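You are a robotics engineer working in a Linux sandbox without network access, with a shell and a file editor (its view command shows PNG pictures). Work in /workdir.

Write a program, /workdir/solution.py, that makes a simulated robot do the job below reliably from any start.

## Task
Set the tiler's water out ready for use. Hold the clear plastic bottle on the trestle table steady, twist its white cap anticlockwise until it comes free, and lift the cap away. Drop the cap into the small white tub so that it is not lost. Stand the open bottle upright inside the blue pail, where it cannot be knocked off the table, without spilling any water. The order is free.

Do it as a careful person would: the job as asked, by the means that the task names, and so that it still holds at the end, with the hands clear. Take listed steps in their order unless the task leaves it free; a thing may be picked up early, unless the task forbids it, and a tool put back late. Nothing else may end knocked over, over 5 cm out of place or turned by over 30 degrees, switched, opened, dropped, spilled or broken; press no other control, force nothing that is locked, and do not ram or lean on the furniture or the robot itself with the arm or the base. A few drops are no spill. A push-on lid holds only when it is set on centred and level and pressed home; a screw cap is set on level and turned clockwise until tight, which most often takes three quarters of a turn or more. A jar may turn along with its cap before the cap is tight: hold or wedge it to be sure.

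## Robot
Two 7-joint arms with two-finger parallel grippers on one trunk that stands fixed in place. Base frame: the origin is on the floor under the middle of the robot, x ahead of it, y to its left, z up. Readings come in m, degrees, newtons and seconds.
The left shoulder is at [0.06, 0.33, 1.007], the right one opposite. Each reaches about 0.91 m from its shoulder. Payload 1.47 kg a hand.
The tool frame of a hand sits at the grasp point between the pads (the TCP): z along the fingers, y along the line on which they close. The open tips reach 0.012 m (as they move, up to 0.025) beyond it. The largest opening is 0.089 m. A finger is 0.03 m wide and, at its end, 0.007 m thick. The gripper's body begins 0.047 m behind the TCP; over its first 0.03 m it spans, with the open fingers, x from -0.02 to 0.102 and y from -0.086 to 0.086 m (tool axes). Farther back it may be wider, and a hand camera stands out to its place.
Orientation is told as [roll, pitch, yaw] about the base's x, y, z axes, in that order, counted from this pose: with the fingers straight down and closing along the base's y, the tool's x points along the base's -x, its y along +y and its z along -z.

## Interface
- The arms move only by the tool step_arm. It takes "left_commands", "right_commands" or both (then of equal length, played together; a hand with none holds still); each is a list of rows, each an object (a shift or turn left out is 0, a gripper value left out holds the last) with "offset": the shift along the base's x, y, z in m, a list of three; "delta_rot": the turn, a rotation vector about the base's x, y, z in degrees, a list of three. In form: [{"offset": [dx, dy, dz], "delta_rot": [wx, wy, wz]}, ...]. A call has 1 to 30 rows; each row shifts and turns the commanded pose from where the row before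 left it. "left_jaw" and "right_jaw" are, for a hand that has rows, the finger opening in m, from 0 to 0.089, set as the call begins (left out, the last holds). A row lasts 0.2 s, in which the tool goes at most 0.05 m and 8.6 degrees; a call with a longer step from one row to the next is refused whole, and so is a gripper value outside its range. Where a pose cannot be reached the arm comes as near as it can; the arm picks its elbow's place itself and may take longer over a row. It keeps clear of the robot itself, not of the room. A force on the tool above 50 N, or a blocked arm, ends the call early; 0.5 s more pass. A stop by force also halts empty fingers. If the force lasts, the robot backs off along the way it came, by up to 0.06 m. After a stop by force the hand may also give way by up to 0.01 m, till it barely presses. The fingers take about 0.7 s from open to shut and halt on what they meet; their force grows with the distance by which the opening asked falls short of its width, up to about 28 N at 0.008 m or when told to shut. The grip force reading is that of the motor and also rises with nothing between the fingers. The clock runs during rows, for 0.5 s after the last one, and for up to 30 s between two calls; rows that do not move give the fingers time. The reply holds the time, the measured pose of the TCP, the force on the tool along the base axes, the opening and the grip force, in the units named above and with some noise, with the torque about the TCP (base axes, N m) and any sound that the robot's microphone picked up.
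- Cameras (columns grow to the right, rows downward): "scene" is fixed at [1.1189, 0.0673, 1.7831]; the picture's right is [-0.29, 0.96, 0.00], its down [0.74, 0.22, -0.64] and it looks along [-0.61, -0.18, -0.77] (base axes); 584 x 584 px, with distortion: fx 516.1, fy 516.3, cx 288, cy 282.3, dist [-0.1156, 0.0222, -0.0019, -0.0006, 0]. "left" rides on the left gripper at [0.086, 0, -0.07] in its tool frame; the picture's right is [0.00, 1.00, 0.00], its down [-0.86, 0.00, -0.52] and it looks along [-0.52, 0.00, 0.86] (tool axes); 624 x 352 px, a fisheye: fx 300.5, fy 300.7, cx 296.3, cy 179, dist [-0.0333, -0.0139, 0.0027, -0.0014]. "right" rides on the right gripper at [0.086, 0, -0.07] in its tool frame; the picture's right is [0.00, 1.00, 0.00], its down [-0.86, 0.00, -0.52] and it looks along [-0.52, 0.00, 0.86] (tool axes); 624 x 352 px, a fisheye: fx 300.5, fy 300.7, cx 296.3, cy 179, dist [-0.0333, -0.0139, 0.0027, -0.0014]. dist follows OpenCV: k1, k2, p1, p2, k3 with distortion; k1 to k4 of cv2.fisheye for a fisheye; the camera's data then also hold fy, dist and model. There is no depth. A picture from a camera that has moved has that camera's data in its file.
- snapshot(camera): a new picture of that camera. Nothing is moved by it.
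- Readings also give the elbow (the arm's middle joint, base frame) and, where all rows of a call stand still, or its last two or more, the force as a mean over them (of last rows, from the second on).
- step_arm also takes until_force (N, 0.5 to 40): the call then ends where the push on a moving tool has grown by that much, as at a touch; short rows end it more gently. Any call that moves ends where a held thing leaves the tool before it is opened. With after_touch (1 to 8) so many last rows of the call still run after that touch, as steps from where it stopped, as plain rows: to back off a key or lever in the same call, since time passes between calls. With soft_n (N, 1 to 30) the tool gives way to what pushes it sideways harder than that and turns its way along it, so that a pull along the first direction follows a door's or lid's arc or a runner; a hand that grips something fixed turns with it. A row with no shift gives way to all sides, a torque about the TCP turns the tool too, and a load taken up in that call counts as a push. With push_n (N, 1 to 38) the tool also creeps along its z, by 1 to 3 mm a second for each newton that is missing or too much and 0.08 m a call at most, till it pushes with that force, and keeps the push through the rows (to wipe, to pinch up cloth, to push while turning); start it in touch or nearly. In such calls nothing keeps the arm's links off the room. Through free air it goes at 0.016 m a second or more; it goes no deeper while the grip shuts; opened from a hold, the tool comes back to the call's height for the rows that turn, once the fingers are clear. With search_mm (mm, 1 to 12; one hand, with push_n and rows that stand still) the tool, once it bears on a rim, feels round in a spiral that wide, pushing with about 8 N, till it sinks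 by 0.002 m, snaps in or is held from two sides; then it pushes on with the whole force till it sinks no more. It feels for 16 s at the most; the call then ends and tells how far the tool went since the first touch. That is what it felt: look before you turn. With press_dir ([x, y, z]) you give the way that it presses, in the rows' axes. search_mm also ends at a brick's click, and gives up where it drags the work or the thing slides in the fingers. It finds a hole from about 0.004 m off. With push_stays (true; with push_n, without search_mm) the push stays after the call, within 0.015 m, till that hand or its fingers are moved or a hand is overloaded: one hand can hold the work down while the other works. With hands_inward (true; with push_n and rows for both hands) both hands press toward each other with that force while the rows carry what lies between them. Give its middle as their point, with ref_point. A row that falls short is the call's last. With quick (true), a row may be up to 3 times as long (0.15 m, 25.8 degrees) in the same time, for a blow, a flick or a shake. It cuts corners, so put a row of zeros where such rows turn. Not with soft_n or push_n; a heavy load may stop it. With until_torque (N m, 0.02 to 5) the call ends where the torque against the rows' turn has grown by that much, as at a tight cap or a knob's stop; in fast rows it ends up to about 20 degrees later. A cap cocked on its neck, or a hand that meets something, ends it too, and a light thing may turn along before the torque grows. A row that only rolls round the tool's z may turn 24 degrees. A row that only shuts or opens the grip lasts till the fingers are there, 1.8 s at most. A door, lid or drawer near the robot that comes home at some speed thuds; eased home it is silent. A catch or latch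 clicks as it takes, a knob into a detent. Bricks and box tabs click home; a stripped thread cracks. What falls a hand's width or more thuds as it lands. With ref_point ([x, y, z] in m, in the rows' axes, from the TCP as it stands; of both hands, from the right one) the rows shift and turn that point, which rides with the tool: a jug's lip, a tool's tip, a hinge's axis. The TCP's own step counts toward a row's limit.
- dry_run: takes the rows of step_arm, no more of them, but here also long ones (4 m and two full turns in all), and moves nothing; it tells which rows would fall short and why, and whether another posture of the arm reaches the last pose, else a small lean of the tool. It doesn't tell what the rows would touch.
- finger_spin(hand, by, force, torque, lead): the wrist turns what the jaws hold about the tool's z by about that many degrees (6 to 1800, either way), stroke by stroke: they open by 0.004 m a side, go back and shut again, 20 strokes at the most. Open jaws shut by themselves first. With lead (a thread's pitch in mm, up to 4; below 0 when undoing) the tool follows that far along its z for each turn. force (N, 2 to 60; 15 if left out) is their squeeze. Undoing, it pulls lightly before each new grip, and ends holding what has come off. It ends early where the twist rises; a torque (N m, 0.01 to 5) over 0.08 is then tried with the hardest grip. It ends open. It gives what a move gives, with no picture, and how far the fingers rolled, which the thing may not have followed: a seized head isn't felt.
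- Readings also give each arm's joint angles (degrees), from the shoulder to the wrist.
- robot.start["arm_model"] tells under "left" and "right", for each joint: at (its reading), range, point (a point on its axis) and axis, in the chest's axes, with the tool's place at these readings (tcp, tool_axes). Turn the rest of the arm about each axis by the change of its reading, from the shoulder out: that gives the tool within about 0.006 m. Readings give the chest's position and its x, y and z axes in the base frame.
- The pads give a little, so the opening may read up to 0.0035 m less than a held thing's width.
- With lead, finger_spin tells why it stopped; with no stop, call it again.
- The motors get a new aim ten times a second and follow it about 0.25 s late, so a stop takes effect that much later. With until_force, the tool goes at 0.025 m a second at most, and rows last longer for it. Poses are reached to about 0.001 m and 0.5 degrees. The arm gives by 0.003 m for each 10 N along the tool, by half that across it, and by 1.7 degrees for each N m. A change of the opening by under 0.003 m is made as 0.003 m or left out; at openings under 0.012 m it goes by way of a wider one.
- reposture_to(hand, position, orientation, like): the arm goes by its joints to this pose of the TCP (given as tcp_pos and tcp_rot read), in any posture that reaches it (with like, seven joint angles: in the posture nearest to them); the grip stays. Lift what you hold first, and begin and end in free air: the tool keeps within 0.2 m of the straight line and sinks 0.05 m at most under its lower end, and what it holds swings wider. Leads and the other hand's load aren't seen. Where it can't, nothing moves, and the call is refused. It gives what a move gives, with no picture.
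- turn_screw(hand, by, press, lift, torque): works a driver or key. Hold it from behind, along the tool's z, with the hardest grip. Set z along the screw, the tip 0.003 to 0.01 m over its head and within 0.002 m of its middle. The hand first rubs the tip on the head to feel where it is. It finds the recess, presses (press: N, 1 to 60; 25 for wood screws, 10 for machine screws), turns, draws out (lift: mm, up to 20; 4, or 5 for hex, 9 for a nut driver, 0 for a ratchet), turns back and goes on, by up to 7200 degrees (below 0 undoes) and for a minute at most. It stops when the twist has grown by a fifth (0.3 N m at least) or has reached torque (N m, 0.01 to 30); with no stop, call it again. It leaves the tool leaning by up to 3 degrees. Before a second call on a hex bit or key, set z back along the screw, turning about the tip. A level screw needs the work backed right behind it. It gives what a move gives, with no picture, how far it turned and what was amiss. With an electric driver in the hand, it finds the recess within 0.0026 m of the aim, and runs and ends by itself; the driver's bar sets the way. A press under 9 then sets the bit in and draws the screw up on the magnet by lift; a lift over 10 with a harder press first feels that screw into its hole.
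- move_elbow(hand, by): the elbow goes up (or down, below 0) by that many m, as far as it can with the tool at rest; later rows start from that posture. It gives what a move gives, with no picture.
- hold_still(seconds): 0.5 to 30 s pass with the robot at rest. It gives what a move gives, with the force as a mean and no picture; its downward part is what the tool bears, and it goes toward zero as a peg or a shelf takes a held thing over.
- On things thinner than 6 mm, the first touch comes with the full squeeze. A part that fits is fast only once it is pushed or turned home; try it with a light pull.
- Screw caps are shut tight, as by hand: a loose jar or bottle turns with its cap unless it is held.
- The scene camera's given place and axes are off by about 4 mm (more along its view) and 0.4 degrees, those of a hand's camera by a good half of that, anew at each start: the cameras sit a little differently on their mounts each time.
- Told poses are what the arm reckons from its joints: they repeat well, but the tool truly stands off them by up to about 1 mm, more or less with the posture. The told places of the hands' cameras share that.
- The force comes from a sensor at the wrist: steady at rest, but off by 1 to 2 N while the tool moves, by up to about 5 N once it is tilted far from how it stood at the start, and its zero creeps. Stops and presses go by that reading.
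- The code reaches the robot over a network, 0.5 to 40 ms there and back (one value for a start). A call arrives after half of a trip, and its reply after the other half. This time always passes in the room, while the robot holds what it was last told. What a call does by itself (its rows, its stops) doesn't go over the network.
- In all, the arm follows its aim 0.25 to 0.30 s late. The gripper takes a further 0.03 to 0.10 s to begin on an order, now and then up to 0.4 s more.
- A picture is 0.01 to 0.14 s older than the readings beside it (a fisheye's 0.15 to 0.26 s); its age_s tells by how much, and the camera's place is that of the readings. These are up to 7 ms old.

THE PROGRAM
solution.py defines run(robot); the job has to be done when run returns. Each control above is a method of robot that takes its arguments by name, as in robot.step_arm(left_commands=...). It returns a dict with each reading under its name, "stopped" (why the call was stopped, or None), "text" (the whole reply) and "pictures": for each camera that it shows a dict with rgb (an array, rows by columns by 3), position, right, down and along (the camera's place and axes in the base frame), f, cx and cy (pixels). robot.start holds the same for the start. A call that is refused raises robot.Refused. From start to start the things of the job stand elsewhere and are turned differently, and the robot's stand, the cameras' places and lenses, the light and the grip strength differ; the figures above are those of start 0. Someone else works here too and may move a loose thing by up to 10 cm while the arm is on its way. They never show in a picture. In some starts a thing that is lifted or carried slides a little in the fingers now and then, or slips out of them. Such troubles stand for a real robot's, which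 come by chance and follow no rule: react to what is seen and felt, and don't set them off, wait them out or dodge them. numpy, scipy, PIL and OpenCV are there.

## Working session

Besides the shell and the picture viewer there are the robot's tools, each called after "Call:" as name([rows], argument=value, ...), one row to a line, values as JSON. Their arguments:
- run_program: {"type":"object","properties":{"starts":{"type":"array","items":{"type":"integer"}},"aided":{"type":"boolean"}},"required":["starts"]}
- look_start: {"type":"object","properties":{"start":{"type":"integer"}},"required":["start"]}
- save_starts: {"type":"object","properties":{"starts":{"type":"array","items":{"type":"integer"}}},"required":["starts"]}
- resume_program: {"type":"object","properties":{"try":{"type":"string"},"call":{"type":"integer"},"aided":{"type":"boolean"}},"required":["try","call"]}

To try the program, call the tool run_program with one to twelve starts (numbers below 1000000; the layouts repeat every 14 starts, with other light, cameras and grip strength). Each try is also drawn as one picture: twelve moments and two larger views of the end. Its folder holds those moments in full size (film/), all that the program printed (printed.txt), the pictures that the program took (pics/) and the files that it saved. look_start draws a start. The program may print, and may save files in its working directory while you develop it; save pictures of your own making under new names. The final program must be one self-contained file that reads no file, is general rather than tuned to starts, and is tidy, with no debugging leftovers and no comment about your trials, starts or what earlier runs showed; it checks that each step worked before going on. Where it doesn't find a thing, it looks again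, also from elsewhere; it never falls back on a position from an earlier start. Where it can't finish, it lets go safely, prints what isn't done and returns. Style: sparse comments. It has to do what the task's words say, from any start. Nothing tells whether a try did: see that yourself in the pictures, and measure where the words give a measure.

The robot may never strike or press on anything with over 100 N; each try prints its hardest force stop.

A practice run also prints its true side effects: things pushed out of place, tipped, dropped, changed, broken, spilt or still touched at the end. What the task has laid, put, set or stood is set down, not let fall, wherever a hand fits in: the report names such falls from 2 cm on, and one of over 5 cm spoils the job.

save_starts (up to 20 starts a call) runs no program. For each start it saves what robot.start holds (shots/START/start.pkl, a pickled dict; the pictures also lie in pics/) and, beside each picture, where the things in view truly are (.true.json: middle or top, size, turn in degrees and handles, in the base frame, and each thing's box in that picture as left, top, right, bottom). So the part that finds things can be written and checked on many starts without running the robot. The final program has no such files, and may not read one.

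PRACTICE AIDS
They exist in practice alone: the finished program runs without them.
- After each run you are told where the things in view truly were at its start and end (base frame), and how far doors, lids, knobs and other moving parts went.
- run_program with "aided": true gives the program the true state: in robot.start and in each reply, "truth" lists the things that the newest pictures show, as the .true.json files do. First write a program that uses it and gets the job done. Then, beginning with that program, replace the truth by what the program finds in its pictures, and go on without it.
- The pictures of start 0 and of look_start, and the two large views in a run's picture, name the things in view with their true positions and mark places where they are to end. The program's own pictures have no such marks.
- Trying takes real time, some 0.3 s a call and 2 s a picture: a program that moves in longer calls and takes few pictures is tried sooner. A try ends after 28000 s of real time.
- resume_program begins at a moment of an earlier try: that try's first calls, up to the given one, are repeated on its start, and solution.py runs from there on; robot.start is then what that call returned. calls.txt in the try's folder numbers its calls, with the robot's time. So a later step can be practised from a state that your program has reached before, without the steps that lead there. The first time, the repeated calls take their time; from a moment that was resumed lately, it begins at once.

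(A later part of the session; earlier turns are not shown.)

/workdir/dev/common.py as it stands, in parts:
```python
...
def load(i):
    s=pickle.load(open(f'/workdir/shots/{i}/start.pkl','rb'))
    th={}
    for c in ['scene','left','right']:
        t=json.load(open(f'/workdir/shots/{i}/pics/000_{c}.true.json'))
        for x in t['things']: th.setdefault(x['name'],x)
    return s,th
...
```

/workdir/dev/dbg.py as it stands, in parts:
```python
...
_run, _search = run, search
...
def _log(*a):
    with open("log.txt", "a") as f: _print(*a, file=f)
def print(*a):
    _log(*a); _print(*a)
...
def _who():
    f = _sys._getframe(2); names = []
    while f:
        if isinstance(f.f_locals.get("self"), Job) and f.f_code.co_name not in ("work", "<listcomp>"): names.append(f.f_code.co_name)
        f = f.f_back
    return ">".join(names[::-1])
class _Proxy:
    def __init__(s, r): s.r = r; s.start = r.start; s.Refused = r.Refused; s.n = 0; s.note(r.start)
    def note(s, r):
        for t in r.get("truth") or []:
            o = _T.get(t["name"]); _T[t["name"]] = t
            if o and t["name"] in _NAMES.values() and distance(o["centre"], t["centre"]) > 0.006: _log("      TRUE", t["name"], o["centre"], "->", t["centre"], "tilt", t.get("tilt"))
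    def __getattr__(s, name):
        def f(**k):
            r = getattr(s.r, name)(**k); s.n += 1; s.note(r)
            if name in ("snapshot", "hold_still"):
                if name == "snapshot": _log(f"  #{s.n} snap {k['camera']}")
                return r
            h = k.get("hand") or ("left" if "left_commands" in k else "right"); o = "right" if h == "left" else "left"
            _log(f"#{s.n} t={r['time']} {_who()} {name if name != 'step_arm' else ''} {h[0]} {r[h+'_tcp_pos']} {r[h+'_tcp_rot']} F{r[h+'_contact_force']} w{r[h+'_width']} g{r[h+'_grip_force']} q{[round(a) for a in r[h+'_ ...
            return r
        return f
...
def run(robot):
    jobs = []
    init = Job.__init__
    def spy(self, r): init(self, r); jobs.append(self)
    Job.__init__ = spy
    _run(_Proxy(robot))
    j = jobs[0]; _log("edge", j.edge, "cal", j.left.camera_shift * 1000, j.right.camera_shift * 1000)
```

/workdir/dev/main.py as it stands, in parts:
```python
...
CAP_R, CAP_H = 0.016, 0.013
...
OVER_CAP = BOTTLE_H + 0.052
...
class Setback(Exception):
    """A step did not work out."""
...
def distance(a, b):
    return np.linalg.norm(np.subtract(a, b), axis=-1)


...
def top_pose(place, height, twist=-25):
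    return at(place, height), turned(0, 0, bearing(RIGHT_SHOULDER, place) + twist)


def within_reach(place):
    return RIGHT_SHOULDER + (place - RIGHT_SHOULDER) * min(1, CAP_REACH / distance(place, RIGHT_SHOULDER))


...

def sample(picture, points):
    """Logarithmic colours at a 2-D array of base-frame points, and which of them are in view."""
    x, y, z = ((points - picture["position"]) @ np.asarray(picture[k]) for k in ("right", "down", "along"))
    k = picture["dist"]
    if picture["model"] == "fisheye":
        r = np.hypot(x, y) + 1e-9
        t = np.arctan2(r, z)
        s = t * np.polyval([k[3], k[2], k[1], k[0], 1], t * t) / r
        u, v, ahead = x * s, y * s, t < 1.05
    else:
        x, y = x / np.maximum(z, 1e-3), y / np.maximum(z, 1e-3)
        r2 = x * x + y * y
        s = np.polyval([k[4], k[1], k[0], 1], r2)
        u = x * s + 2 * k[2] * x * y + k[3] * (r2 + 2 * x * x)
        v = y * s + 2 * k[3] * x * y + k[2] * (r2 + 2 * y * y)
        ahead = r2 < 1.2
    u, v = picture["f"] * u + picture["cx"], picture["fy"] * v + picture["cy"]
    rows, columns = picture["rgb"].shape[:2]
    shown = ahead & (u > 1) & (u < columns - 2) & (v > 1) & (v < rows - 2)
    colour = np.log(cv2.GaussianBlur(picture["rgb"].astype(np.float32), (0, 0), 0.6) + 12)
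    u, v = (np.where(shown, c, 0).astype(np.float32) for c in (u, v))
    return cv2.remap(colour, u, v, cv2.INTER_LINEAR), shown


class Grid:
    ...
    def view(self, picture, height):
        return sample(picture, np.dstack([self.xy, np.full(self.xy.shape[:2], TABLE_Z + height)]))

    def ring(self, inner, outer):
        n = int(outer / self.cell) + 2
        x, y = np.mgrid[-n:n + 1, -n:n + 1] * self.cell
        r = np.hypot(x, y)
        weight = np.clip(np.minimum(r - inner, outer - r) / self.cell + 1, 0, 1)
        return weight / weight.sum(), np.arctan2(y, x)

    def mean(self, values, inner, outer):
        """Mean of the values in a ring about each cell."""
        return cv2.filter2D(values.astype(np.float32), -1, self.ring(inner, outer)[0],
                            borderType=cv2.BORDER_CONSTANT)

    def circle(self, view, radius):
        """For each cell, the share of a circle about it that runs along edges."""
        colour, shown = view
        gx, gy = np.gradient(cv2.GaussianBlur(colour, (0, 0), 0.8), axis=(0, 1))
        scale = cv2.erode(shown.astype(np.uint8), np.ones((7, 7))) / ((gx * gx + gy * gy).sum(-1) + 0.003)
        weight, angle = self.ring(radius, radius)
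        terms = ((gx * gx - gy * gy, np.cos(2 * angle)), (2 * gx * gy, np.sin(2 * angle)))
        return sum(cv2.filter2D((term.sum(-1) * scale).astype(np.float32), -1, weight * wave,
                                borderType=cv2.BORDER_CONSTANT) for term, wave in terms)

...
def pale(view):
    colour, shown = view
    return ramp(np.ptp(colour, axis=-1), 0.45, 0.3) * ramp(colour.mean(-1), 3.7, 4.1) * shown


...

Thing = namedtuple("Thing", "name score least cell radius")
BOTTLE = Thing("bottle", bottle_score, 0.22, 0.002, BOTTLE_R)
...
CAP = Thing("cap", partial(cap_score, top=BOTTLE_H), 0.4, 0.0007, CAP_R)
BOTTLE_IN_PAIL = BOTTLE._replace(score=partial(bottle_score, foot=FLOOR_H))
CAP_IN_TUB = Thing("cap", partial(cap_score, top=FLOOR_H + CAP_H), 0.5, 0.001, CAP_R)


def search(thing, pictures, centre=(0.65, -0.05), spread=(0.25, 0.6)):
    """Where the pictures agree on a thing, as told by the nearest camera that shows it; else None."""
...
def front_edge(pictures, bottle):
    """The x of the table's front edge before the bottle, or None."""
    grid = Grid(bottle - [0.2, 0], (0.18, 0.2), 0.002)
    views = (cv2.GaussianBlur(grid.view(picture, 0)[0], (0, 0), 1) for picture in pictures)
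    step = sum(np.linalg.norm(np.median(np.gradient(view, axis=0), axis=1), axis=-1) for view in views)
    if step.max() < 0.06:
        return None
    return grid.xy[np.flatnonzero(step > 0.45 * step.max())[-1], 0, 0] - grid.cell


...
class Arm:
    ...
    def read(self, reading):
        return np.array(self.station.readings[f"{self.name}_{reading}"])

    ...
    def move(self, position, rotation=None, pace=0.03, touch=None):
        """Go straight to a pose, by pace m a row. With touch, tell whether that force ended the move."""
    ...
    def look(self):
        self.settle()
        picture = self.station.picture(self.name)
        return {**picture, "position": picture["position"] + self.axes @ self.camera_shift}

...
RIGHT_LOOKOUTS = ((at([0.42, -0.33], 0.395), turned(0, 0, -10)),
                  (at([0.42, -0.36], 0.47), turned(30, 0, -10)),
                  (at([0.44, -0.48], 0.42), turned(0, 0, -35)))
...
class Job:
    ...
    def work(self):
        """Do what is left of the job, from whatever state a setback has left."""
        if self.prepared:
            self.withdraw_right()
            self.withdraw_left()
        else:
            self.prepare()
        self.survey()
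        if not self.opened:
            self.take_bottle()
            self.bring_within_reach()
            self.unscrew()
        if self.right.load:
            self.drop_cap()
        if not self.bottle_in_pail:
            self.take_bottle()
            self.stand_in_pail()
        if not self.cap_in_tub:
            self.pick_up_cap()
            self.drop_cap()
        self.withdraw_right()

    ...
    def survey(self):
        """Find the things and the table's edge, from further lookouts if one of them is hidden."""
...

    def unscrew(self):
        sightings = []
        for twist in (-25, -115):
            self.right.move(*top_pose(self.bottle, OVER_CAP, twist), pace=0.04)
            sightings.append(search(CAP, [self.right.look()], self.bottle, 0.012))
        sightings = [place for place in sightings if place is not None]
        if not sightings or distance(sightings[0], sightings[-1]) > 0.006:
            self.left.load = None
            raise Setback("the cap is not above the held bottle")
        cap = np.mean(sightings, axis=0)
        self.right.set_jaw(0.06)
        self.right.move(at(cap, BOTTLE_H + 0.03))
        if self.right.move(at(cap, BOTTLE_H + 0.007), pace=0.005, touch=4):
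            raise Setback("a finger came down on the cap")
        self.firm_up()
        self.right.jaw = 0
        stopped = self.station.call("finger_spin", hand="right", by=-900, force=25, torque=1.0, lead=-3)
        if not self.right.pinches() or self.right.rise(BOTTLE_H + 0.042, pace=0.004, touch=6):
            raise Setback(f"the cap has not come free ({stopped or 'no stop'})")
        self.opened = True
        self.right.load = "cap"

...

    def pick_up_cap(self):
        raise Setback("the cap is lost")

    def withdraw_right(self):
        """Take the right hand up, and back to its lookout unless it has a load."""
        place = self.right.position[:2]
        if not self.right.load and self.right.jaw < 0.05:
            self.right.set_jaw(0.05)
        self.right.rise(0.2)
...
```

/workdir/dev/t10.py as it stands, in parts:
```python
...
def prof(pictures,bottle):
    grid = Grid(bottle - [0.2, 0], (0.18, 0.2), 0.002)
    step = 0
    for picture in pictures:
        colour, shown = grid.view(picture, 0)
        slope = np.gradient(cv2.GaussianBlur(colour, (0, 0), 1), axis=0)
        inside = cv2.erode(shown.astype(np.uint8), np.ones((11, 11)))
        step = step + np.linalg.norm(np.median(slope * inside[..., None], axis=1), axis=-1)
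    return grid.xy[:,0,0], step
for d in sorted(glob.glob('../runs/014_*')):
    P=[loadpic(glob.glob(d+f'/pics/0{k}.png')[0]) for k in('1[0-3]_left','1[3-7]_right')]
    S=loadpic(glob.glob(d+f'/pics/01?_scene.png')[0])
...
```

```bash
cd /workdir/dev; python - <<'E'
s=open('main.py').read()
s=s.replace('''    views = (cv2.GaussianBlur(grid.view(picture, 0)[0], (0, 0), 1) for picture in pictures)
    step = sum(np.linalg.norm(np.median(np.gradient(view, axis=0), axis=1), axis=-1) for view in views)
    if step.max() < 0.06:
        return None
    return grid.xy[np.flatnonzero(step > 0.45 * step.max())[-1], 0, 0] - grid.cell
''','''    step = 0
    for picture in pictures:
        colour, shown = grid.view(picture, 0)
        slope = np.gradient(cv2.GaussianBlur(colour, (0, 0), 1), axis=0) * inner(shown, 5)[..., None]
        step = step + np.linalg.norm(np.median(slope, axis=1), axis=-1)
    if step.max() < 0.08:
        return None
    return grid.xy[np.flatnonzero(step > 0.35 * step.max())[-1], 0, 0] - grid.cell
''')
s=s.replace('''def sample(picture, points):''','''def inner(mask, margin):
    return cv2.erode(mask.astype(np.uint8), np.ones((2 * margin + 1,) * 2))


def sample(picture, points):''')
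s=s.replace("cv2.erode(shown.astype(np.uint8), np.ones((7, 7))) /","inner(shown, 3) /")
s=s.replace('''    def ring(self, inner, outer):
        n = int(outer / self.cell) + 2
        x, y = np.mgrid[-n:n + 1, -n:n + 1] * self.cell
        r = np.hypot(x, y)
        weight = np.clip(np.minimum(r - inner, outer - r) / self.cell + 1, 0, 1)''','''    def ring(self, near, far):
        n = int(far / self.cell) + 2
        x, y = np.mgrid[-n:n + 1, -n:n + 1] * self.cell
        r = np.hypot(x, y)
        weight = np.clip(np.minimum(r - near, far - r) / self.cell + 1, 0, 1)''')
s=s.replace('''    def mean(self, values, inner, outer):''','''    def mean(self, values, near, far):''').replace("self.ring(inner, outer)[0]","self.ring(near, far)[0]")
s=s.replace('''Thing = namedtuple(''','''def loose_cap_score(grid, picture):
    """How much whiter a cap-sized patch is than anything round it, whichever way up the cap lies."""
    colour, shown = view = grid.view(picture, CAP_H)
    white = grid.mean(np.where(shown, colour.min(-1), 6), 0, 0.3 * CAP_R)
    around = maximum_filter(white, footprint=grid.ring(2 * CAP_R, 2 * CAP_R)[0] > 0)
    return np.maximum(grid.mean(white, 0, 0.6 * CAP_R) - around, 0) * grid.mean(pale(view), 0, 0.6 * CAP_R)


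Thing = namedtuple(''')
s=s.replace('''0.5, 0.001, CAP_R)
''','''0.5, 0.001, CAP_R)
LOOSE_CAP = Thing("cap", loose_cap_score, 0.25, 0.002, 2 * CAP_R)
''')
s=s.replace('''        self.survey()
        if not self.opened:
''','''        self.survey()
        if self.opened and self.left.load and not (self.right.load or self.cap_in_tub):
            self.opened = self.cap_on_bottle() is None
            self.withdraw_right()
        if not self.opened:
''')
s=s.replace('''    def unscrew(self):
        sightings = []
        for twist in (-25, -115):
            self.right.move(*top_pose(self.bottle, OVER_CAP, twist), pace=0.04)
            sightings.append(search(CAP, [self.right.look()], self.bottle, 0.012))
        sightings = [place for place in sightings if place is not None]
        if not sightings or distance(sightings[0], sightings[-1]) > 0.006:
            self.left.load = None
            raise Setback("the cap is not above the held bottle")
        cap = np.mean(sightings, axis=0)
''','''    def cap_on_bottle(self):
        """The cap's place on the bottle as seen from two sides, or None."""
        sightings = []
        for twist in (-25, -115):
            self.right.move(*top_pose(within_reach(self.bottle), OVER_CAP, twist), pace=0.04)
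            sightings.append(search(CAP, [self.right.look()], self.bottle, 0.018))
        sightings = [place for place in sightings if place is not None]
        if sightings and distance(sightings[0], sightings[-1]) < 0.012:
            return np.mean(sightings, axis=0)
        return None

    def unscrew(self):
        cap = self.cap_on_bottle()
        if cap is None:
            self.left.load = None
            raise Setback("the cap is not above the held bottle")
''')
s=s.replace('''    def pick_up_cap(self):
        raise Setback("the cap is lost")
''','''    def pick_up_cap(self):
        pictures = [self.station.picture("scene"), self.left.look()]
        for lookout in RIGHT_LOOKOUTS:
            self.right.move(*lookout)
            pictures.append(self.right.look())
        print(search(LOOSE_CAP, pictures))
        raise KeyboardInterrupt
''')
open('main.py','w').write(s)

d=open('dbg.py').read()
d=d.replace('''        def f(**k):
            r = getattr''','''        def f(**k):
            r = _sabotage(s, name, k, _who())
            if r is None: r = getattr''').replace("if r is None: r = getattr(s.r, name)(**k); s.n += 1; s.note(r)","if r is None: r = getattr(s.r, name)(**k)\n            s.n += 1; s.note(r)")
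d=d.replace("class _Proxy:",'''_MODES = [None]
_S = {}
_Z = [{"offset": [0, 0, 0]}]
def _sabotage(s, name, k, who):
    if "mode" not in _S:
        _S["mode"] = _MODES[int(round(abs(s.start["left_tcp_pos"][0]) * 1e4)) % len(_MODES)]; _log("MODE", _S["mode"])
    m = _S["mode"]
    if m and m[0] == "cap" and name == "step_arm" and who == "drop_cap":
        _S["mode"] = None
        n = int(round(m[1] * len(k["right_commands"])))
        if n: s.r.step_arm(right_commands=k["right_commands"][:n])
        s.r.step_arm(right_commands=_Z * 2, right_jaw=0.045)
        r = s.r.step_arm(right_commands=_Z * 3, right_jaw=0)
        return {**r, "stopped": "the held thing left the tool"}
class _Proxy:''')
d=d.replace("    _run(_Proxy(robot))\n","    try: _run(_Proxy(robot))\n    except KeyboardInterrupt: pass\n")
open('dbg.py','w').write(d)
E
cat > build.sh <<'E'
#!/bin/bash
# usage: build.sh 'MODES list'
cd /workdir/dev; M="${1:-[None]}"
python - "$M" <<'P'
import sys
open('/workdir/solution.py','w').write(open('main.py').read()+open('dbg.py').read().replace('_MODES = [None]','_MODES = '+sys.argv[1]))
P
python -c "import ast;ast.parse(open('/workdir/solution.py').read())"
E
chmod +x build.sh; ./build.sh '[("cap",0),("cap",0.3),("cap",0.6)]'
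python - <<'E'
import pickle
for i in range(40):
    s=pickle.load(open(f'/workdir/shots/{i}/start.pkl','rb')); k=int(round(abs(s["left_tcp_pos"][0])*1e4)); print(i,k%3,k%2,k%4,k%5,end=' | ')
E
```

```text
0 1 0 2 0 | 1 2 1 3 3 | 2 1 1 1 2 | 3 1 0 2 0 | 4 1 0 0 0 | 5 1 0 2 0 | 6 1 1 1 4 | 7 2 1 1 4 | 8 0 0 2 1 | 9 2 0 2 3 | 10 0 0 0 0 | 11 2 0 2 3 | 12 0 1 1 3 | 13 2 0 0 1 | 14 1 0 2 2 | 15 2 1 1 4 | 16 2 1 3 2 | 17 1 1 1 0 | 18 0 0 2 2 | 19 1 1 3 0 | 20 1 1 3 2 | 21 2 0 0 0 | 22 0 1 3 2 | 23 1 1 3 0 | 24 1 0 2 4 | 25 1 1 3 4 | 26 0 1 1 0 | 27 0 0 2 4 | 28 2 0 0 0 | 29 0 1 3 3 | 30 0 1 3 2 | 31 2 0 0 0 | 32 1 0 0 3 | 33 0 1 3 3 | 34 1 1 3 4 | 35 2 0 2 2 | 36 1 0 2 4 | 37 1 1 3 3 | 38 0 1 1 1 | 39 2 1 1 3 | 
```

Call:
run_program(starts=[8,10,12,26,2,6,7,9], aided=true)

```text
start 8: the program ran to its end; ended at 634 s after 273 calls; force stops 0; side effects: none; picture: runs/015_start8/film.png
truly, at the start (base frame, m): water bottle middle [0.598, -0.16, 0.881], turned -61.0 degrees; lid middle [0.598, -0.16, 1.035], turned -61.0 degrees; batch tub middle [0.639, -0.361, 0.763], turned -106.0 degrees; mixing pail middle [0.638, 0.183, 0.79], turned 54.0 degrees
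truly, at the end (base frame, m): water bottle middle [0.595, -0.157, 0.881], turned -53.0 degrees; lid middle [0.595, -0.157, 1.038], turned 23.0 degrees; batch tub middle [0.639, -0.361, 0.763], turned -106.0 degrees; mixing pail middle [0.638, 0.183, 0.79], turned 54.0 degrees
truly, parts that move: breaker lever turns from 0 (shut) to 9 (open) degrees: -0 at the start, -0 to -0 on the way, -0 at the end
Setback: the cap slipped from the fingers.
Setback: the cap has not come free (it turns too hard, or the strokes slip, at about 0.94 N m).
Setback: the cap has not come free (the twist at the wrist rose to the torque asked for).
Setback: the cap has not come free (the twist at the wrist rose to the torque asked for).
Setback: the cap has not come free (the twist at the wrist rose to the torque asked for).
Setback: the cap has not come free (the twist at the wrist rose to the torque asked for).
Setback: the cap has not come free (the twist at the wrist rose to the torque asked for).
Setback: the cap has not come free (the twist at the wrist rose to the torque asked for).
Setback: the cap has not come free (the twist at the wrist rose to the torque asked for).
Setback: the cap has not come free (the twist at the wrist rose to the torque asked for).
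Not done: the cap is not off; the cap is not in the tub; the bottle is not in the pail

start 10: the program ran to its end; ended at 467 s after 235 calls; force stops 0; side effects: none; picture: runs/015_start10/film.png
truly, at the start (base frame, m): water bottle middle [0.652, -0.06, 0.881], turned 27.0 degrees; lid middle [0.652, -0.06, 1.035], turned 27.0 degrees; batch tub middle [0.623, -0.263, 0.763], turned -48.0 degrees; mixing pail middle [0.627, 0.163, 0.79], turned -149.0 degrees
truly, at the end (base frame, m): water bottle middle [0.621, 0.165, 0.885], turned 59.0 degrees; lid middle [0.622, -0.262, 0.735], turned -99.0 degrees; batch tub middle [0.623, -0.263, 0.763], turned -48.0 degrees; mixing pail middle [0.627, 0.163, 0.79], turned -149.0 degrees
truly, parts that move: breaker lever turns from 0 (shut) to 9 (open) degrees: -0 at the start, -0 to -0 on the way, -0 at the end; scoring lever turns from 0 (shut) to 45 (open) degrees: -0 at the start, -0 to -0 on the way, -0 at the end; mitre guide turns from 0 (shut) to 45 (open) degrees: 0 at the start, 0 to 0 on the way, 0 at the end; scoring wheel turns from 0 (shut) to 360 (open) degrees: -0 at the start, -0 to -0 on the way, -0 at the end
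Setback: the bottle did not rise with the hand.
Setback: the cap slipped from the fingers.
Setback: the cap has not come free (it turns too hard, or the strokes slip, at about 0.89 N m).
Setback: the cap has not come free (it turns too hard, or the strokes slip, at about 0.87 N m).
Setback: the cap has not come free (it turns too hard, or the strokes slip, at about 0.85 N m).
Setback: the cap has not come free (it turns too hard, or the strokes slip, at about 0.95 N m).
Done: the cap is in the tub and the open bottle stands in the pail.

start 12: the program ran to its end; ended at 265 s after 135 calls; force stops 0; side effects: none; picture: runs/015_start12/film.png
truly, at the start (base frame, m): water bottle middle [0.689, 0.028, 0.881], turned 42.0 degrees; lid middle [0.689, 0.028, 1.035], turned 42.0 degrees; batch tub middle [0.67, -0.27, 0.763], turned 2.0 degrees; mixing pail middle [0.609, 0.201, 0.79], turned 176.0 degrees
truly, at the end (base frame, m): water bottle middle [0.605, 0.2, 0.885], turned 60.0 degrees; lid middle [0.672, -0.27, 0.735], turned -35.0 degrees; batch tub middle [0.67, -0.27, 0.763], turned 2.0 degrees; mixing pail middle [0.609, 0.201, 0.79], turned 176.0 degrees
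truly, parts that move: breaker lever turns from 0 (shut) to 9 (open) degrees: -0 at the start, -0 to -0 on the way, -0 at the end; scoring lever turns from 0 (shut) to 45 (open) degrees: -0 at the start, -0 to -0 on the way, -0 at the end; scoring wheel turns from 0 (shut) to 360 (open) degrees: -0 at the start, -0 to -0 on the way, -0 at the end; mitre guide turns from 0 (shut) to 45 (open) degrees: 0 at the start, 0 to 0 on the way, 0 at the end; cutter carriage slides from 0 (shut) to 645 (open) mm: 0 at the start, 0 to 0 on the way, 0 at the end
Setback: the cap slipped from the fingers.
Setback: the cap has not come free (it turns too hard, or the strokes slip, at about 0.92 N m).
Done: the cap is in the tub and the open bottle stands in the pail.

start 26: the program ran to its end; ended at 645 s after 297 calls; force stops 0; side effects: none; picture: runs/015_start26/film.png
truly, at the start (base frame, m): water bottle middle [0.689, 0.028, 0.881], turned 42.0 degrees; lid middle [0.689, 0.028, 1.035], turned 42.0 degrees; batch tub middle [0.67, -0.27, 0.763], turned 2.0 degrees; mixing pail middle [0.609, 0.201, 0.79], turned 176.0 degrees
truly, at the end (base frame, m): water bottle middle [0.607, 0.205, 0.885], turned 60.0 degrees; lid middle [0.669, -0.263, 0.735], turned -165.0 degrees; batch tub middle [0.67, -0.27, 0.763], turned 2.0 degrees; mixing pail middle [0.609, 0.201, 0.79], turned 176.0 degrees
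truly, parts that move: breaker lever turns from 0 (shut) to 9 (open) degrees: -0 at the start, -0 to -0 on the way, -0 at the end; scoring lever turns from 0 (shut) to 45 (open) degrees: -0 at the start, -0 to -0 on the way, -0 at the end; scoring wheel turns from 0 (shut) to 360 (open) degrees: -0 at the start, -0 to -0 on the way, -0 at the end; mitre guide turns from 0 (shut) to 45 (open) degrees: 0 at the start, 0 to 0 on the way, 0 at the end; cutter carriage slides from 0 (shut) to 645 (open) mm: 0 at the start, 0 to 0 on the way, 0 at the end; nipper handle turns from 0 (shut) to 12 (open) degrees: -0 at the start, -0 to -0 on the way, -0 at the end
Setback: the cap slipped from the fingers.
Setback: the cap has not come free (the twist at the wrist rose to the torque asked for).
Setback: the cap has not come free (the twist at the wrist rose to the torque asked for).
Setback: the cap has not come free (the twist at the wrist rose to the torque asked for).
Setback: the cap has not come free (it turns too hard, or the strokes slip, at about 0.94 N m).
Setback: the cap has not come free (the twist at the wrist rose to the torque asked for).
Setback: the cap has not come free (the twist at the wrist rose to the torque asked for).
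Setback: the cap has not come free (the twist at the wrist rose to the torque asked for).
Done: the cap is in the tub and the open bottle stands in the pail.

start 2: the program ran to its end; ended at 256 s after 223 calls; force stops 0; side effects: bottle a/cap was dropped, not set down; picture: runs/015_start2/film.png
truly, at the start (base frame, m): water bottle middle [0.653, 0.059, 0.881], turned -178.0 degrees; lid middle [0.653, 0.059, 1.035], turned -178.0 degrees; batch tub middle [0.652, -0.176, 0.763], turned 36.0 degrees; mixing pail middle [0.671, 0.244, 0.79], turned -113.0 degrees
truly, at the end (base frame, m): water bottle middle [0.619, -0.055, 0.881], turned 171.0 degrees; lid middle [0.679, -0.188, 0.735], turned -122.0 degrees; batch tub middle [0.652, -0.178, 0.763], turned 36.0 degrees; mixing pail middle [0.671, 0.244, 0.79], turned -113.0 degrees
truly, parts that move: breaker lever turns from 0 (shut) to 9 (open) degrees: -0 at the start, -0 to -0 on the way, -0 at the end
Setback: the cap slipped from the fingers.
Setback: the cap is not above the held bottle.
Setback: the bottle is not between the fingers.
Setback: the bottle is not between the fingers.
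Setback: the bottle is not between the fingers.
Setback: the bottle is not between the fingers.
Setback: the bottle is not between the fingers.
Setback: the bottle is not between the fingers.
Setback: the bottle is not between the fingers.
Setback: the bottle is not between the fingers.
Not done: the cap is not off; the cap is not in the tub; the bottle is not in the pail

start 6: the program ran to its end; ended at 392 s after 249 calls; force stops 0; side effects: bottle a/cap was dropped, not set down; picture: runs/015_start6/film.png
truly, at the start (base frame, m): water bottle middle [0.701, -0.057, 0.881], turned -8.0 degrees; lid middle [0.701, -0.057, 1.035], turned -8.0 degrees; batch tub middle [0.699, -0.354, 0.763], turned -127.0 degrees; mixing pail middle [0.68, 0.128, 0.79], turned -49.0 degrees
truly, at the end (base frame, m): water bottle middle [0.623, -0.094, 0.881], turned -22.0 degrees; lid middle [0.646, -0.185, 0.731], turned 66.0 degrees; batch tub middle [0.699, -0.354, 0.763], turned -127.0 degrees; mixing pail middle [0.68, 0.128, 0.79], turned -49.0 degrees
truly, parts that move: breaker lever turns from 0 (shut) to 9 (open) degrees: -0 at the start, -0 to -0 on the way, -0 at the end
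Setback: the bottle slipped from the fingers.
Setback: the cap slipped from the fingers.
Setback: the cap has not come free (it turns too hard, or the strokes slip, at about 0.62 N m).
Setback: the cap has not come free (it turns too hard, or the strokes slip, at about 0.41 N m).
Setback: the bottle is not between the fingers.
Setback: the bottle is not between the fingers.
Setback: the bottle is not between the fingers.
Setback: the bottle is not between the fingers.
Setback: the bottle is not between the fingers.
Setback: the bottle is not between the fingers.
Not done: the cap is not off; the cap is not in the tub; the bottle is not in the pail

start 7: the program ran to its end; ended at 151 s after 92 calls; force stops 0; side effects: none; picture: runs/015_start7/film.png
truly, at the start (base frame, m): water bottle middle [0.664, -0.19, 0.881], turned 10.0 degrees; lid middle [0.664, -0.19, 1.035], turned 10.0 degrees; batch tub middle [0.607, -0.455, 0.763], turned -92.0 degrees; mixing pail middle [0.632, -0.007, 0.79], turned 99.0 degrees
truly, at the end (base frame, m): water bottle middle [0.637, -0.001, 0.885], turned 21.0 degrees; lid middle [0.812, -0.248, 0.731], turned 149.0 degrees; batch tub middle [0.607, -0.455, 0.763], turned -92.0 degrees; mixing pail middle [0.632, -0.007, 0.79], turned 99.0 degrees
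truly, parts that move: breaker lever turns from 0 (shut) to 9 (open) degrees: -0 at the start, -0 to -0 on the way, -0 at the end; scoring lever turns from 0 (shut) to 45 (open) degrees: -0 at the start, -0 to -0 on the way, -0 at the end
Setback: the cap slipped from the fingers.
[ 0.7966 -0.2543]

start 9: the program ran to its end; ended at 147 s after 91 calls; force stops 0; side effects: bottle a/cap was dropped, not set down; picture: runs/015_start9/film.png
truly, at the start (base frame, m): water bottle middle [0.574, -0.076, 0.881], turned 166.0 degrees; lid middle [0.574, -0.076, 1.035], turned 166.0 degrees; batch tub middle [0.605, -0.39, 0.763], turned -76.0 degrees; mixing pail middle [0.602, 0.122, 0.79], turned 72.0 degrees
truly, at the end (base frame, m): water bottle middle [0.601, 0.124, 0.885], turned -179.0 degrees; lid middle [0.593, -0.276, 0.731], turned -120.0 degrees; batch tub middle [0.605, -0.39, 0.763], turned -76.0 degrees; mixing pail middle [0.602, 0.122, 0.79], turned 72.0 degrees; mitre guide middle [0.639, -0.634, 0.78], turned to 0.0 degrees (shut 0.0, open 45.0)
truly, parts that move: breaker lever turns from 0 (shut) to 9 (open) degrees: -0 at the start, -0 to -0 on the way, -0 at the end; scoring lever turns from 0 (shut) to 45 (open) degrees: -0 at the start, -0 to -0 on the way, -0 at the end; scoring wheel turns from 0 (shut) to 360 (open) degrees: -0 at the start, -0 to -0 on the way, -0 at the end; mitre guide turns from 0 (shut) to 45 (open) degrees: 0 at the start, 0 to 0 on the way, 0 at the end
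Setback: the cap slipped from the fingers.
[ 0.5851 -0.2801]
```

```bash
cd /workdir; grep -n -A48 "cap slipped" runs/015_start12/log.txt | cut -c1-250 | head -70; grep -n -B8 "cap slipped" runs/015_start12/log.txt | cut -c1-250
```

```text
56:Setback: the cap slipped from the fingers.
57-#47 t=92.2 withdraw_right  r [0.5912, -0.0223, 1.0828] [0.4, 0.3, 5.1] F[0.1, 0.1, -0.2] w0.0499 g0.1 q[28, 33, 4, 52, -2, 95, -154] | F[1.4, -0.1, -4.7] g14.4
58-#48 t=95.4 withdraw_right  r [0.4189, -0.3299, 1.12] [0.2, 0.0, -9.8] F[0.1, -0.3, -0.4] w0.0499 g0.1 q[11, -22, -9, 114, -3, 89, -167] | F[0.9, -0.1, -4.4] g14.6
59-#49 t=97.0 withdraw_right  r [0.4191, -0.3299, 1.1197] [0.2, 0.1, -9.8] F[0.1, -0.2, -0.2] w0.089 g0.0 q[11, -22, -9, 114, -3, 89, -167] | F[1.3, -0.2, -4.7] g14.5
60-  #50 snap scene
61-  #52 snap left
62-#53 t=98.9 survey  r [0.4205, -0.3298, 1.1197] [0.2, 0.1, -9.8] F[-0.1, -0.1, -0.4] w0.089 g0.0 q[11, -22, -9, 113, -3, 89, -167] | F[1.3, -0.3, -4.7] g14.7
63-  #55 snap right
64-    see tub [ 0.6731 -0.272 ] max [0.79, 0.74, 0.89] err [ 3.1 -2. ]
65-    see pail [0.6072 0.1995] max [0.93, 0.0, 0.13] err [-1.8 -1.5]
66-#56 t=102.8 cap_on_bottle  r [0.593, -0.0229, 1.0956] [-0.3, -0.2, 4.5] F[-0.2, 0.4, 0.6] w0.089 g0.4 q[27, 35, 6, 47, -4, 98, -153] | F[0.5, 0.1, -4.0] g14.8
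67-  #58 snap right
68-    see cap [ 0.5939 -0.0223] max [0.77] err [ 1.9 -0.3]
69-#59 t=106.9 cap_on_bottle  r [0.5929, -0.0223, 1.093] [-0.1, -0.1, -84.8] F[0.2, 0.3, -0.5] w0.089 g0.0 q[33, 35, -5, 48, 3, 98, -66] | F[1.0, -0.3, -4.9] g14.9
70-  #61 snap right
71-    see cap [ 0.5923 -0.0226] max [0.68] err [ 0.3 -0.6]
72-#62 t=111.3 withdraw_right  r [0.4199, -0.3308, 1.1195] [0.2, 0.0, -10.0] F[0.0, 0.0, -0.1] w0.089 g0.1 q[24, -24, -19, 113, -7, 89, -163] | F[0.9, 0.1, -4.3] g14.6
73-#63 t=112.4 withdraw_right  r [0.42, -0.3294, 1.1188] [0.1, -0.1, -10.0] F[-0.1, -0.3, -0.3] w0.089 g0.2 q[25, -24, -19, 114, -7, 89, -162] | F[1.2, -0.1, -5.1] g14.7
74-  #65 snap right
75-    see tub [ 0.6672 -0.2693] max [0.91] err [-2.8  0.7]
76-    see pail None max [0.11]
77-#66 t=116.0 unscrew>cap_on_bottle  r [0.5926, -0.0228, 1.094] [0.0, 0.1, 5.0] F[0.3, -0.3, 0.1] w0.089 g0.0 q[33, 35, -6, 47, 4, 98, -157] | F[1.3, -0.1, -5.0] g14.5
78-  #68 snap right
79-    see cap [ 0.5941 -0.022 ] max [0.79] err [ 2.1 -0. ]
80-#69 t=120.1 unscrew>cap_on_bottle  r [0.5915, -0.0229, 1.0934] [-0.1, 0.0, -85.2] F[-0.1, -0.1, 0.1] w0.089 g0.0 q[40, 35, -21, 48, 12, 98, -70] | F[1.1, -0.1, -5.1] g14.4
81-  #71 snap right
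82-    see cap [ 0.5923 -0.0228] max [0.69] err [ 0.3 -0.8]
83-#72 t=122.8 unscrew  r [0.5917, -0.023, 1.0931] [-0.1, 0.0, -85.2] F[0.0, 0.0, -0.2] w0.0602 g0.0 q[40, 36, -21, 48, 12, 98, -70] | F[1.4, 0.1, -4.8] g14.4
84-#73 t=123.7 unscrew  r [0.5933, -0.0218, 1.0705] [-0.1, -0.1, -85.2] F[0.1, -0.3, -0.7] w0.0602 g0.1 q[42, 34, -21, 55, 11, 93, -70] | F[1.1, 0.0, -5.0] g14.8
85-#74 t=125.3 unscrew  r [0.5935, -0.0224, 1.0481] [-0.1, 0.0, -85.2] F[0.1, -0.2, 0.0] w0.0602 g0.1 q[43, 32, -21, 62, 11, 88, -70] | F[1.4, -0.2, -4.8] g14.5
86-#75 t=153.2 unscrew finger_spin r [0.592, -0.0199, 1.0496] [0.0, 0.3, -156.4] F[0.3, 0.0, -0.3] w0.0483 g0.0 q[43, 32, -20, 62, 10, 88, 1] | F[1.4, 0.6, -2.6] g12.8 STOP it turns too hard, or the strokes slip, at about 0.92 N m
87-Setback: the cap has not come free (it turns too hard, or the strokes slip, at about 0.92 N m).
88-#76 t=154.4 withdraw_right  r [0.592, -0.0199, 1.0496] [0.0, 0.3, -156.4] F[0.2, -0.2, -0.1] w0.0483 g0.0 q[43, 32, -20, 62, 10, 88, 1] | F[1.3, 0.8, -2.6] g12.6
89-#77 t=155.6 withdraw_right  r [0.5912, -0.0205, 1.0831] [0.0, 0.3, -156.4] F[0.0, -0.1, 0.0] w0.0483 g0.0 q[41, 34, -20, 53, 11, 95, 2] | F[1.1, 0.5, -2.4] g12.6
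90-#78 t=158.1 withdraw_right  r [0.5915, -0.0208, 1.0836] [0.1, 0.2, -96.4] F[0.1, 0.0, 0.0] w0.0483 g0.0 q[35, 33, -9, 52, 5, 95, -56] | F[1.2, 0.5, -2.8] g12.7
91-#79 t=160.9 withdraw_right  r [0.5911, -0.0201, 1.0835] [0.2, 0.1, -36.2] F[0.3, 0.0, 0.0] w0.0483 g0.0 q[30, 33, 1, 52, 0, 95, -113] | F[1.3, 0.5, -2.4] g12.3
92-#80 t=163.9 withdraw_right  r [0.4187, -0.3299, 1.119] [-0.4, 0.0, -10.4] F[0.0, 0.4, -0.5] w0.0483 g0.1 q[19, -23, -15, 114, -6, 89, -164] | F[1.2, 1.0, -2.5] g12.6
93-#81 t=165.5 withdraw_right  r [0.4191, -0.3301, 1.1192] [-0.4, 0.0, -10.4] F[0.3, 0.2, -0.2] w0.0883 g0.0 q[19, -23, -15, 114, -6, 89, -164] | F[1.4, 0.6, -2.8] g12.9
94-  #82 snap scene
95-  #84 snap left
96-#85 t=167.4 survey  r [0.4207, -0.33, 1.1192] [0.2, 0.3, -9.9] F[0.1, -0.1, 0.0] w0.0883 g0.0 q[20, -22, -15, 113, -5, 89, -164] | F[1.2, 0.5, -2.7] g12.4
97-  #87 snap right
98-    see tub [ 0.673  -0.2719] max [0.79, 0.73, 0.9] err [ 3.  -1.9]
99-    see pail [0.6072 0.1994] max [0.93, 0.0, 0.1] err [-1.8 -1.6]
100-  #89 snap right
101-    see tub [ 0.6669 -0.2693] max [0.9] err [-3.1  0.7]
102-    see pail None max [0.1]
103-#90 t=172.3 unscrew>cap_on_bottle  r [0.5924, -0.023, 1.0935] [-0.3, -0.1, 4.8] F[0.3, 0.5, 0.2] w0.0883 g0.1 q[31, 34, -2, 48, 1, 98, -155] | F[0.5, 0.9, -2.0] g12.4
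104-  #92 snap right
48-#42 t=50.4 unscrew  r [0.5907, -0.0223, 1.0711] [0.1, -0.1, -84.9] F[0.4, -0.1, -0.3] w0.0602 g0.0 q[51, 36, -39, 56, 21, 94, -75] | F[0.0, 0.4, 3.8] g14.9
49-#43 t=51.9 unscrew  r [0.5916, -0.0211, 1.0476] [0.0, -0.1, -84.8] F[0.3, 0.2, -0.2] w0.0602 g0.1 q[53, 35, -38, 62, 21, 90, -75] | F[0.7, 0.2, 3.9] g14.7
50-      TRUE lid [0.591, -0.022, 1.035] -> [0.591, -0.023, 1.044] tilt 0
51-#44 t=85.9 unscrew finger_spin r [0.5913, -0.0228, 1.0576] [0.4, 0.3, 5.1] F[0.0, -0.2, -0.5] w0.0323 g28.1 q[28, 31, 4, 60, -1, 89, -154] | F[1.3, 0.0, -4.8] g14.4 STOP it has come off its thread and is still held
52-      TRUE lid [0.591, -0.023, 1.044] -> [0.591, -0.022, 1.069] tilt 0
53-#45 t=87.9 unscrew  r [0.5915, -0.0225, 1.0824] [0.4, 0.3, 5.1] F[0.3, 0.0, -0.2] w0.0323 g27.6 q[28, 33, 4, 53, -2, 95, -154] | F[1.4, -0.1, -5.0] g14.5
54-      TRUE lid [0.591, -0.022, 1.069] -> [0.592, -0.022, 1.038] tilt 0
55-#46 t=90.7 drop_cap  r [0.591, -0.0223, 1.0828] [0.4, 0.3, 5.1] F[0.0, 0.1, -0.1] w0.0 g20.3 q[28, 33, 4, 52, -2, 95, -154] | F[1.4, -0.1, -4.7] g14.5 STOP the held thing left the tool
56:Setback: the cap slipped from the fingers.
```

```bash
cd /workdir; for s in 8 10 26 2 6 7 9; do echo == $s; grep -B3 -A200 "cap slipped" runs/015_start$s/log.txt | grep -E "TRUE lid|see cap|finger_spin|Setback" | head -16| cut -c1-220; done
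```

```text
== 8
      TRUE lid [0.599, -0.16, 1.07] -> [0.6, -0.16, 1.038] tilt 0
Setback: the cap slipped from the fingers.
    see cap [ 0.6009 -0.1607] max [0.81] err [ 0.9 -0.7]
    see cap [ 0.598  -0.1614] max [0.79] err [-2.  -1.4]
    see cap [ 0.6008 -0.1608] max [0.81] err [ 0.8 -0.8]
    see cap [ 0.5979 -0.1621] max [0.75] err [-2.1 -2.1]
      TRUE lid [0.6, -0.16, 1.038] -> [0.593, -0.159, 1.038] tilt 0
#70 t=170.4 unscrew finger_spin r [0.5935, -0.1591, 1.0515] [-0.3, 0.4, 85.3] F[0.1, -0.1, 0.3] w0.0484 g0.0 q[48, 20, -38, 82, 12, 82, 105] | F[-0.2, 0.3, 0.3] g15.7 STOP it turns too hard, or the strokes slip, at about
Setback: the cap has not come free (it turns too hard, or the strokes slip, at about 0.94 N m).
    see cap [ 0.5946 -0.1601] max [0.8] err [ 1.6 -0.1]
    see cap [ 0.5917 -0.1608] max [0.74] err [-1.3 -0.8]
#95 t=229.9 unscrew finger_spin r [0.5947, -0.1593, 1.0506] [0.2, 0.3, -169.0] F[-0.1, -0.1, 0.2] w0.0484 g0.1 q[37, 18, -24, 82, 7, 81, 2] | F[-0.2, -0.4, 0.1] g15.5 STOP the twist at the wrist rose to the torque asked 
Setback: the cap has not come free (the twist at the wrist rose to the torque asked for).
    see cap [ 0.5951 -0.1598] max [0.8] err [ 1.1 -0.8]
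    see cap [ 0.5918 -0.1611] max [0.74] err [-2.2 -1.1]
#119 t=283.5 unscrew finger_spin r [0.5951, -0.1598, 1.05] [0.2, 0.3, -168.4] F[0.2, -0.1, 0.2] w0.0484 g0.1 q[32, 17, -18, 82, 5, 81, 3] | F[0.2, 0.2, 0.3] g15.2 STOP the twist at the wrist rose to the torque asked for
== 10
      TRUE lid [0.622, -0.076, 1.071] -> [0.622, -0.077, 1.038] tilt 0
Setback: the cap slipped from the fingers.
    see cap [ 0.623 -0.077] max [0.81] err [1. 0.]
    see cap [ 0.6219 -0.0776] max [0.75] err [-0.1 -0.6]
    see cap [ 0.6229 -0.0775] max [0.8] err [ 0.9 -0.5]
    see cap [ 0.6217 -0.0777] max [0.73] err [-0.3 -0.7]
#101 t=179.8 unscrew finger_spin r [0.62, -0.0731, 1.0487] [0.0, 0.0, -162.9] F[0.2, 0.1, 0.4] w0.0479 g0.1 q[43, 34, -31, 61, 16, 89, -1] | F[-2.5, 1.4, -3.0] g12.2 STOP it turns too hard, or the strokes slip, at about 
Setback: the cap has not come free (it turns too hard, or the strokes slip, at about 0.89 N m).
    see cap [ 0.6189 -0.0744] max [0.79] err [ 0.9 -0.4]
    see cap [ 0.6176 -0.0747] max [0.76] err [-0.4 -0.7]
#125 t=236.7 unscrew finger_spin r [0.6192, -0.0729, 1.0501] [-0.2, 0.1, -162.0] F[0.0, 0.1, 0.1] w0.0479 g0.1 q[39, 32, -24, 62, 12, 88, 0] | F[-1.4, 1.3, -2.7] g14.4 STOP it turns too hard, or the strokes slip, at abou
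Setback: the cap has not come free (it turns too hard, or the strokes slip, at about 0.87 N m).
    see cap [ 0.6188 -0.074 ] max [0.78] err [0.8 0. ]
    see cap [ 0.6174 -0.0743] max [0.78] err [-0.6 -0.3]
#149 t=294.1 unscrew finger_spin r [0.6184, -0.0728, 1.049] [0.2, 0.0, -162.7] F[-0.2, 0.2, 0.3] w0.0479 g0.1 q[37, 31, -20, 62, 10, 88, 2] | F[-1.6, 0.9, -2.4] g14.4 STOP it turns too hard, or the strokes slip, at about
Setback: the cap has not come free (it turns too hard, or the strokes slip, at about 0.85 N m).
== 26
      TRUE lid [0.597, -0.026, 1.07] -> [0.597, -0.026, 1.038] tilt 0
Setback: the cap slipped from the fingers.
    see cap [ 0.5975 -0.0255] max [0.74] err [ 1.5 -0.5]
    see cap [ 0.5961 -0.0274] max [0.69] err [ 0.1 -2.4]
    see cap [ 0.5978 -0.0257] max [0.76] err [ 1.8 -0.7]
    see cap [ 0.596  -0.0276] max [0.72] err [-0.  -2.6]
#92 t=192.8 unscrew finger_spin r [0.593, -0.0233, 1.053] [0.0, 0.2, -154.8] F[-0.1, 0.1, -0.1] w0.0483 g0.1 q[40, 31, -17, 61, 9, 88, 0] | F[-0.8, 1.9, -0.1] g12.9 STOP the twist at the wrist rose to the torque asked fo
Setback: the cap has not come free (the twist at the wrist rose to the torque asked for).
    see cap [ 0.5942 -0.0242] max [0.74] err [ 1.2 -0.2]
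    see cap [ 0.5927 -0.0261] max [0.68] err [-0.3 -2.1]
#116 t=249.9 unscrew finger_spin r [0.5927, -0.0238, 1.0493] [-0.1, 0.4, -157.0] F[0.2, 0.3, -0.2] w0.0483 g0.0 q[37, 30, -12, 63, 6, 87, 4] | F[-0.2, 1.7, -0.3] g12.7 STOP the twist at the wrist rose to the torque asked
Setback: the cap has not come free (the twist at the wrist rose to the torque asked for).
    see cap [ 0.5939 -0.0236] max [0.75] err [ 1.9 -0.6]
    see cap [ 0.5924 -0.0255] max [0.72] err [ 0.4 -2.5]
#140 t=307.1 unscrew finger_spin r [0.5929, -0.0236, 1.05] [-0.1, 0.3, -157.8] F[-0.1, 0.0, -0.2] w0.0483 g0.1 q[35, 30, -8, 62, 4, 87, 6] | F[-0.4, 1.7, 0.2] g13.5 STOP the twist at the wrist rose to the torque asked fo
Setback: the cap has not come free (the twist at the wrist rose to the torque asked for).
== 2
      TRUE lid [0.619, -0.054, 1.072] -> [0.679, -0.188, 0.735] tilt 180
Setback: the cap slipped from the fingers.
    see cap [ 0.6081 -0.054 ] max [0.5] err [-70.9 134. ]
    see cap [ 0.6167 -0.0464] max [0.52] err [-62.3 141.6]
    see cap [ 0.6121 -0.0569] max [0.49] err [-66.9 131.1]
    see cap [ 0.624  -0.0446] max [0.54] err [-55.  143.4]
Setback: the cap is not above the held bottle.
    see cap None max [0.29]
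Setback: the bottle is not between the fingers.
    see cap None max [0.23]
Setback: the bottle is not between the fingers.
    see cap None max [0.29]
Setback: the bottle is not between the fingers.
    see cap None max [0.26]
Setback: the bottle is not between the fingers.
    see cap None max [0.31]
== 6
      TRUE lid [0.633, -0.1, 1.073] -> [0.646, -0.185, 0.731] tilt 0
Setback: the cap slipped from the fingers.
    see cap [ 0.6227 -0.0993] max [0.51] err [-23.3  85.7]
    see cap None max [0.43]
    see cap [ 0.6231 -0.0998] max [0.49] err [-22.9  85.2]
    see cap [ 0.6313 -0.0933] max [0.43] err [-14.7  91.7]
#100 t=178.7 unscrew finger_spin r [0.6309, -0.0978, 1.0502] [0.5, -0.1, -152.9] F[0.1, 0.1, 0.1] w0.041 g0.1 q[40, 34, -29, 61, 15, 89, -12] | F[-1.1, -0.2, 0.3] g15.7 STOP it turns too hard, or the strokes slip, at abo
Setback: the cap has not come free (it turns too hard, or the strokes slip, at about 0.62 N m).
    see cap [ 0.6236 -0.0988] max [0.48] err [-22.4  86.2]
    see cap None max [0.44]
#123 t=272.3 unscrew finger_spin r [0.6296, -0.0975, 1.0537] [0.3, 0.2, -119.0] F[-0.2, -0.3, 0.4] w0.0418 g0.1 q[22, 30, 0, 62, 0, 88, -39] | F[-0.8, -0.4, 3.6] g13.8 STOP it turns too hard, or the strokes slip, at abou
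Setback: the cap has not come free (it turns too hard, or the strokes slip, at about 0.41 N m).
    see cap None max [0.25]
Setback: the bottle is not between the fingers.
    see cap None max [0.25]
Setback: the bottle is not between the fingers.
== 7
      TRUE lid [0.658, -0.19, 1.072] -> [0.812, -0.248, 0.731] tilt 180
Setback: the cap slipped from the fingers.
    see cap [ 0.6488 -0.1863] max [0.41] err [-163.2   61.7]
    see cap [ 0.663 -0.178] max [0.48] err [-149.   70.]
    see cap [ 0.7966 -0.2543] max [0.08, 0.28, 0.29, 0.26, 0.3] err [-15.4  -6.3]
== 9
      TRUE lid [0.575, -0.078, 1.072] -> [0.593, -0.276, 0.731] tilt 0
Setback: the cap slipped from the fingers.
    see cap [ 0.5638 -0.0754] max [0.43] err [-29.2 200.6]
    see cap [ 0.5762 -0.0636] max [0.5] err [-16.8 212.4]
    see cap [ 0.5851 -0.2801] max [0.29, 0.53, 0.63, 0.59, 0.61] err [-7.9 -4.1]
```

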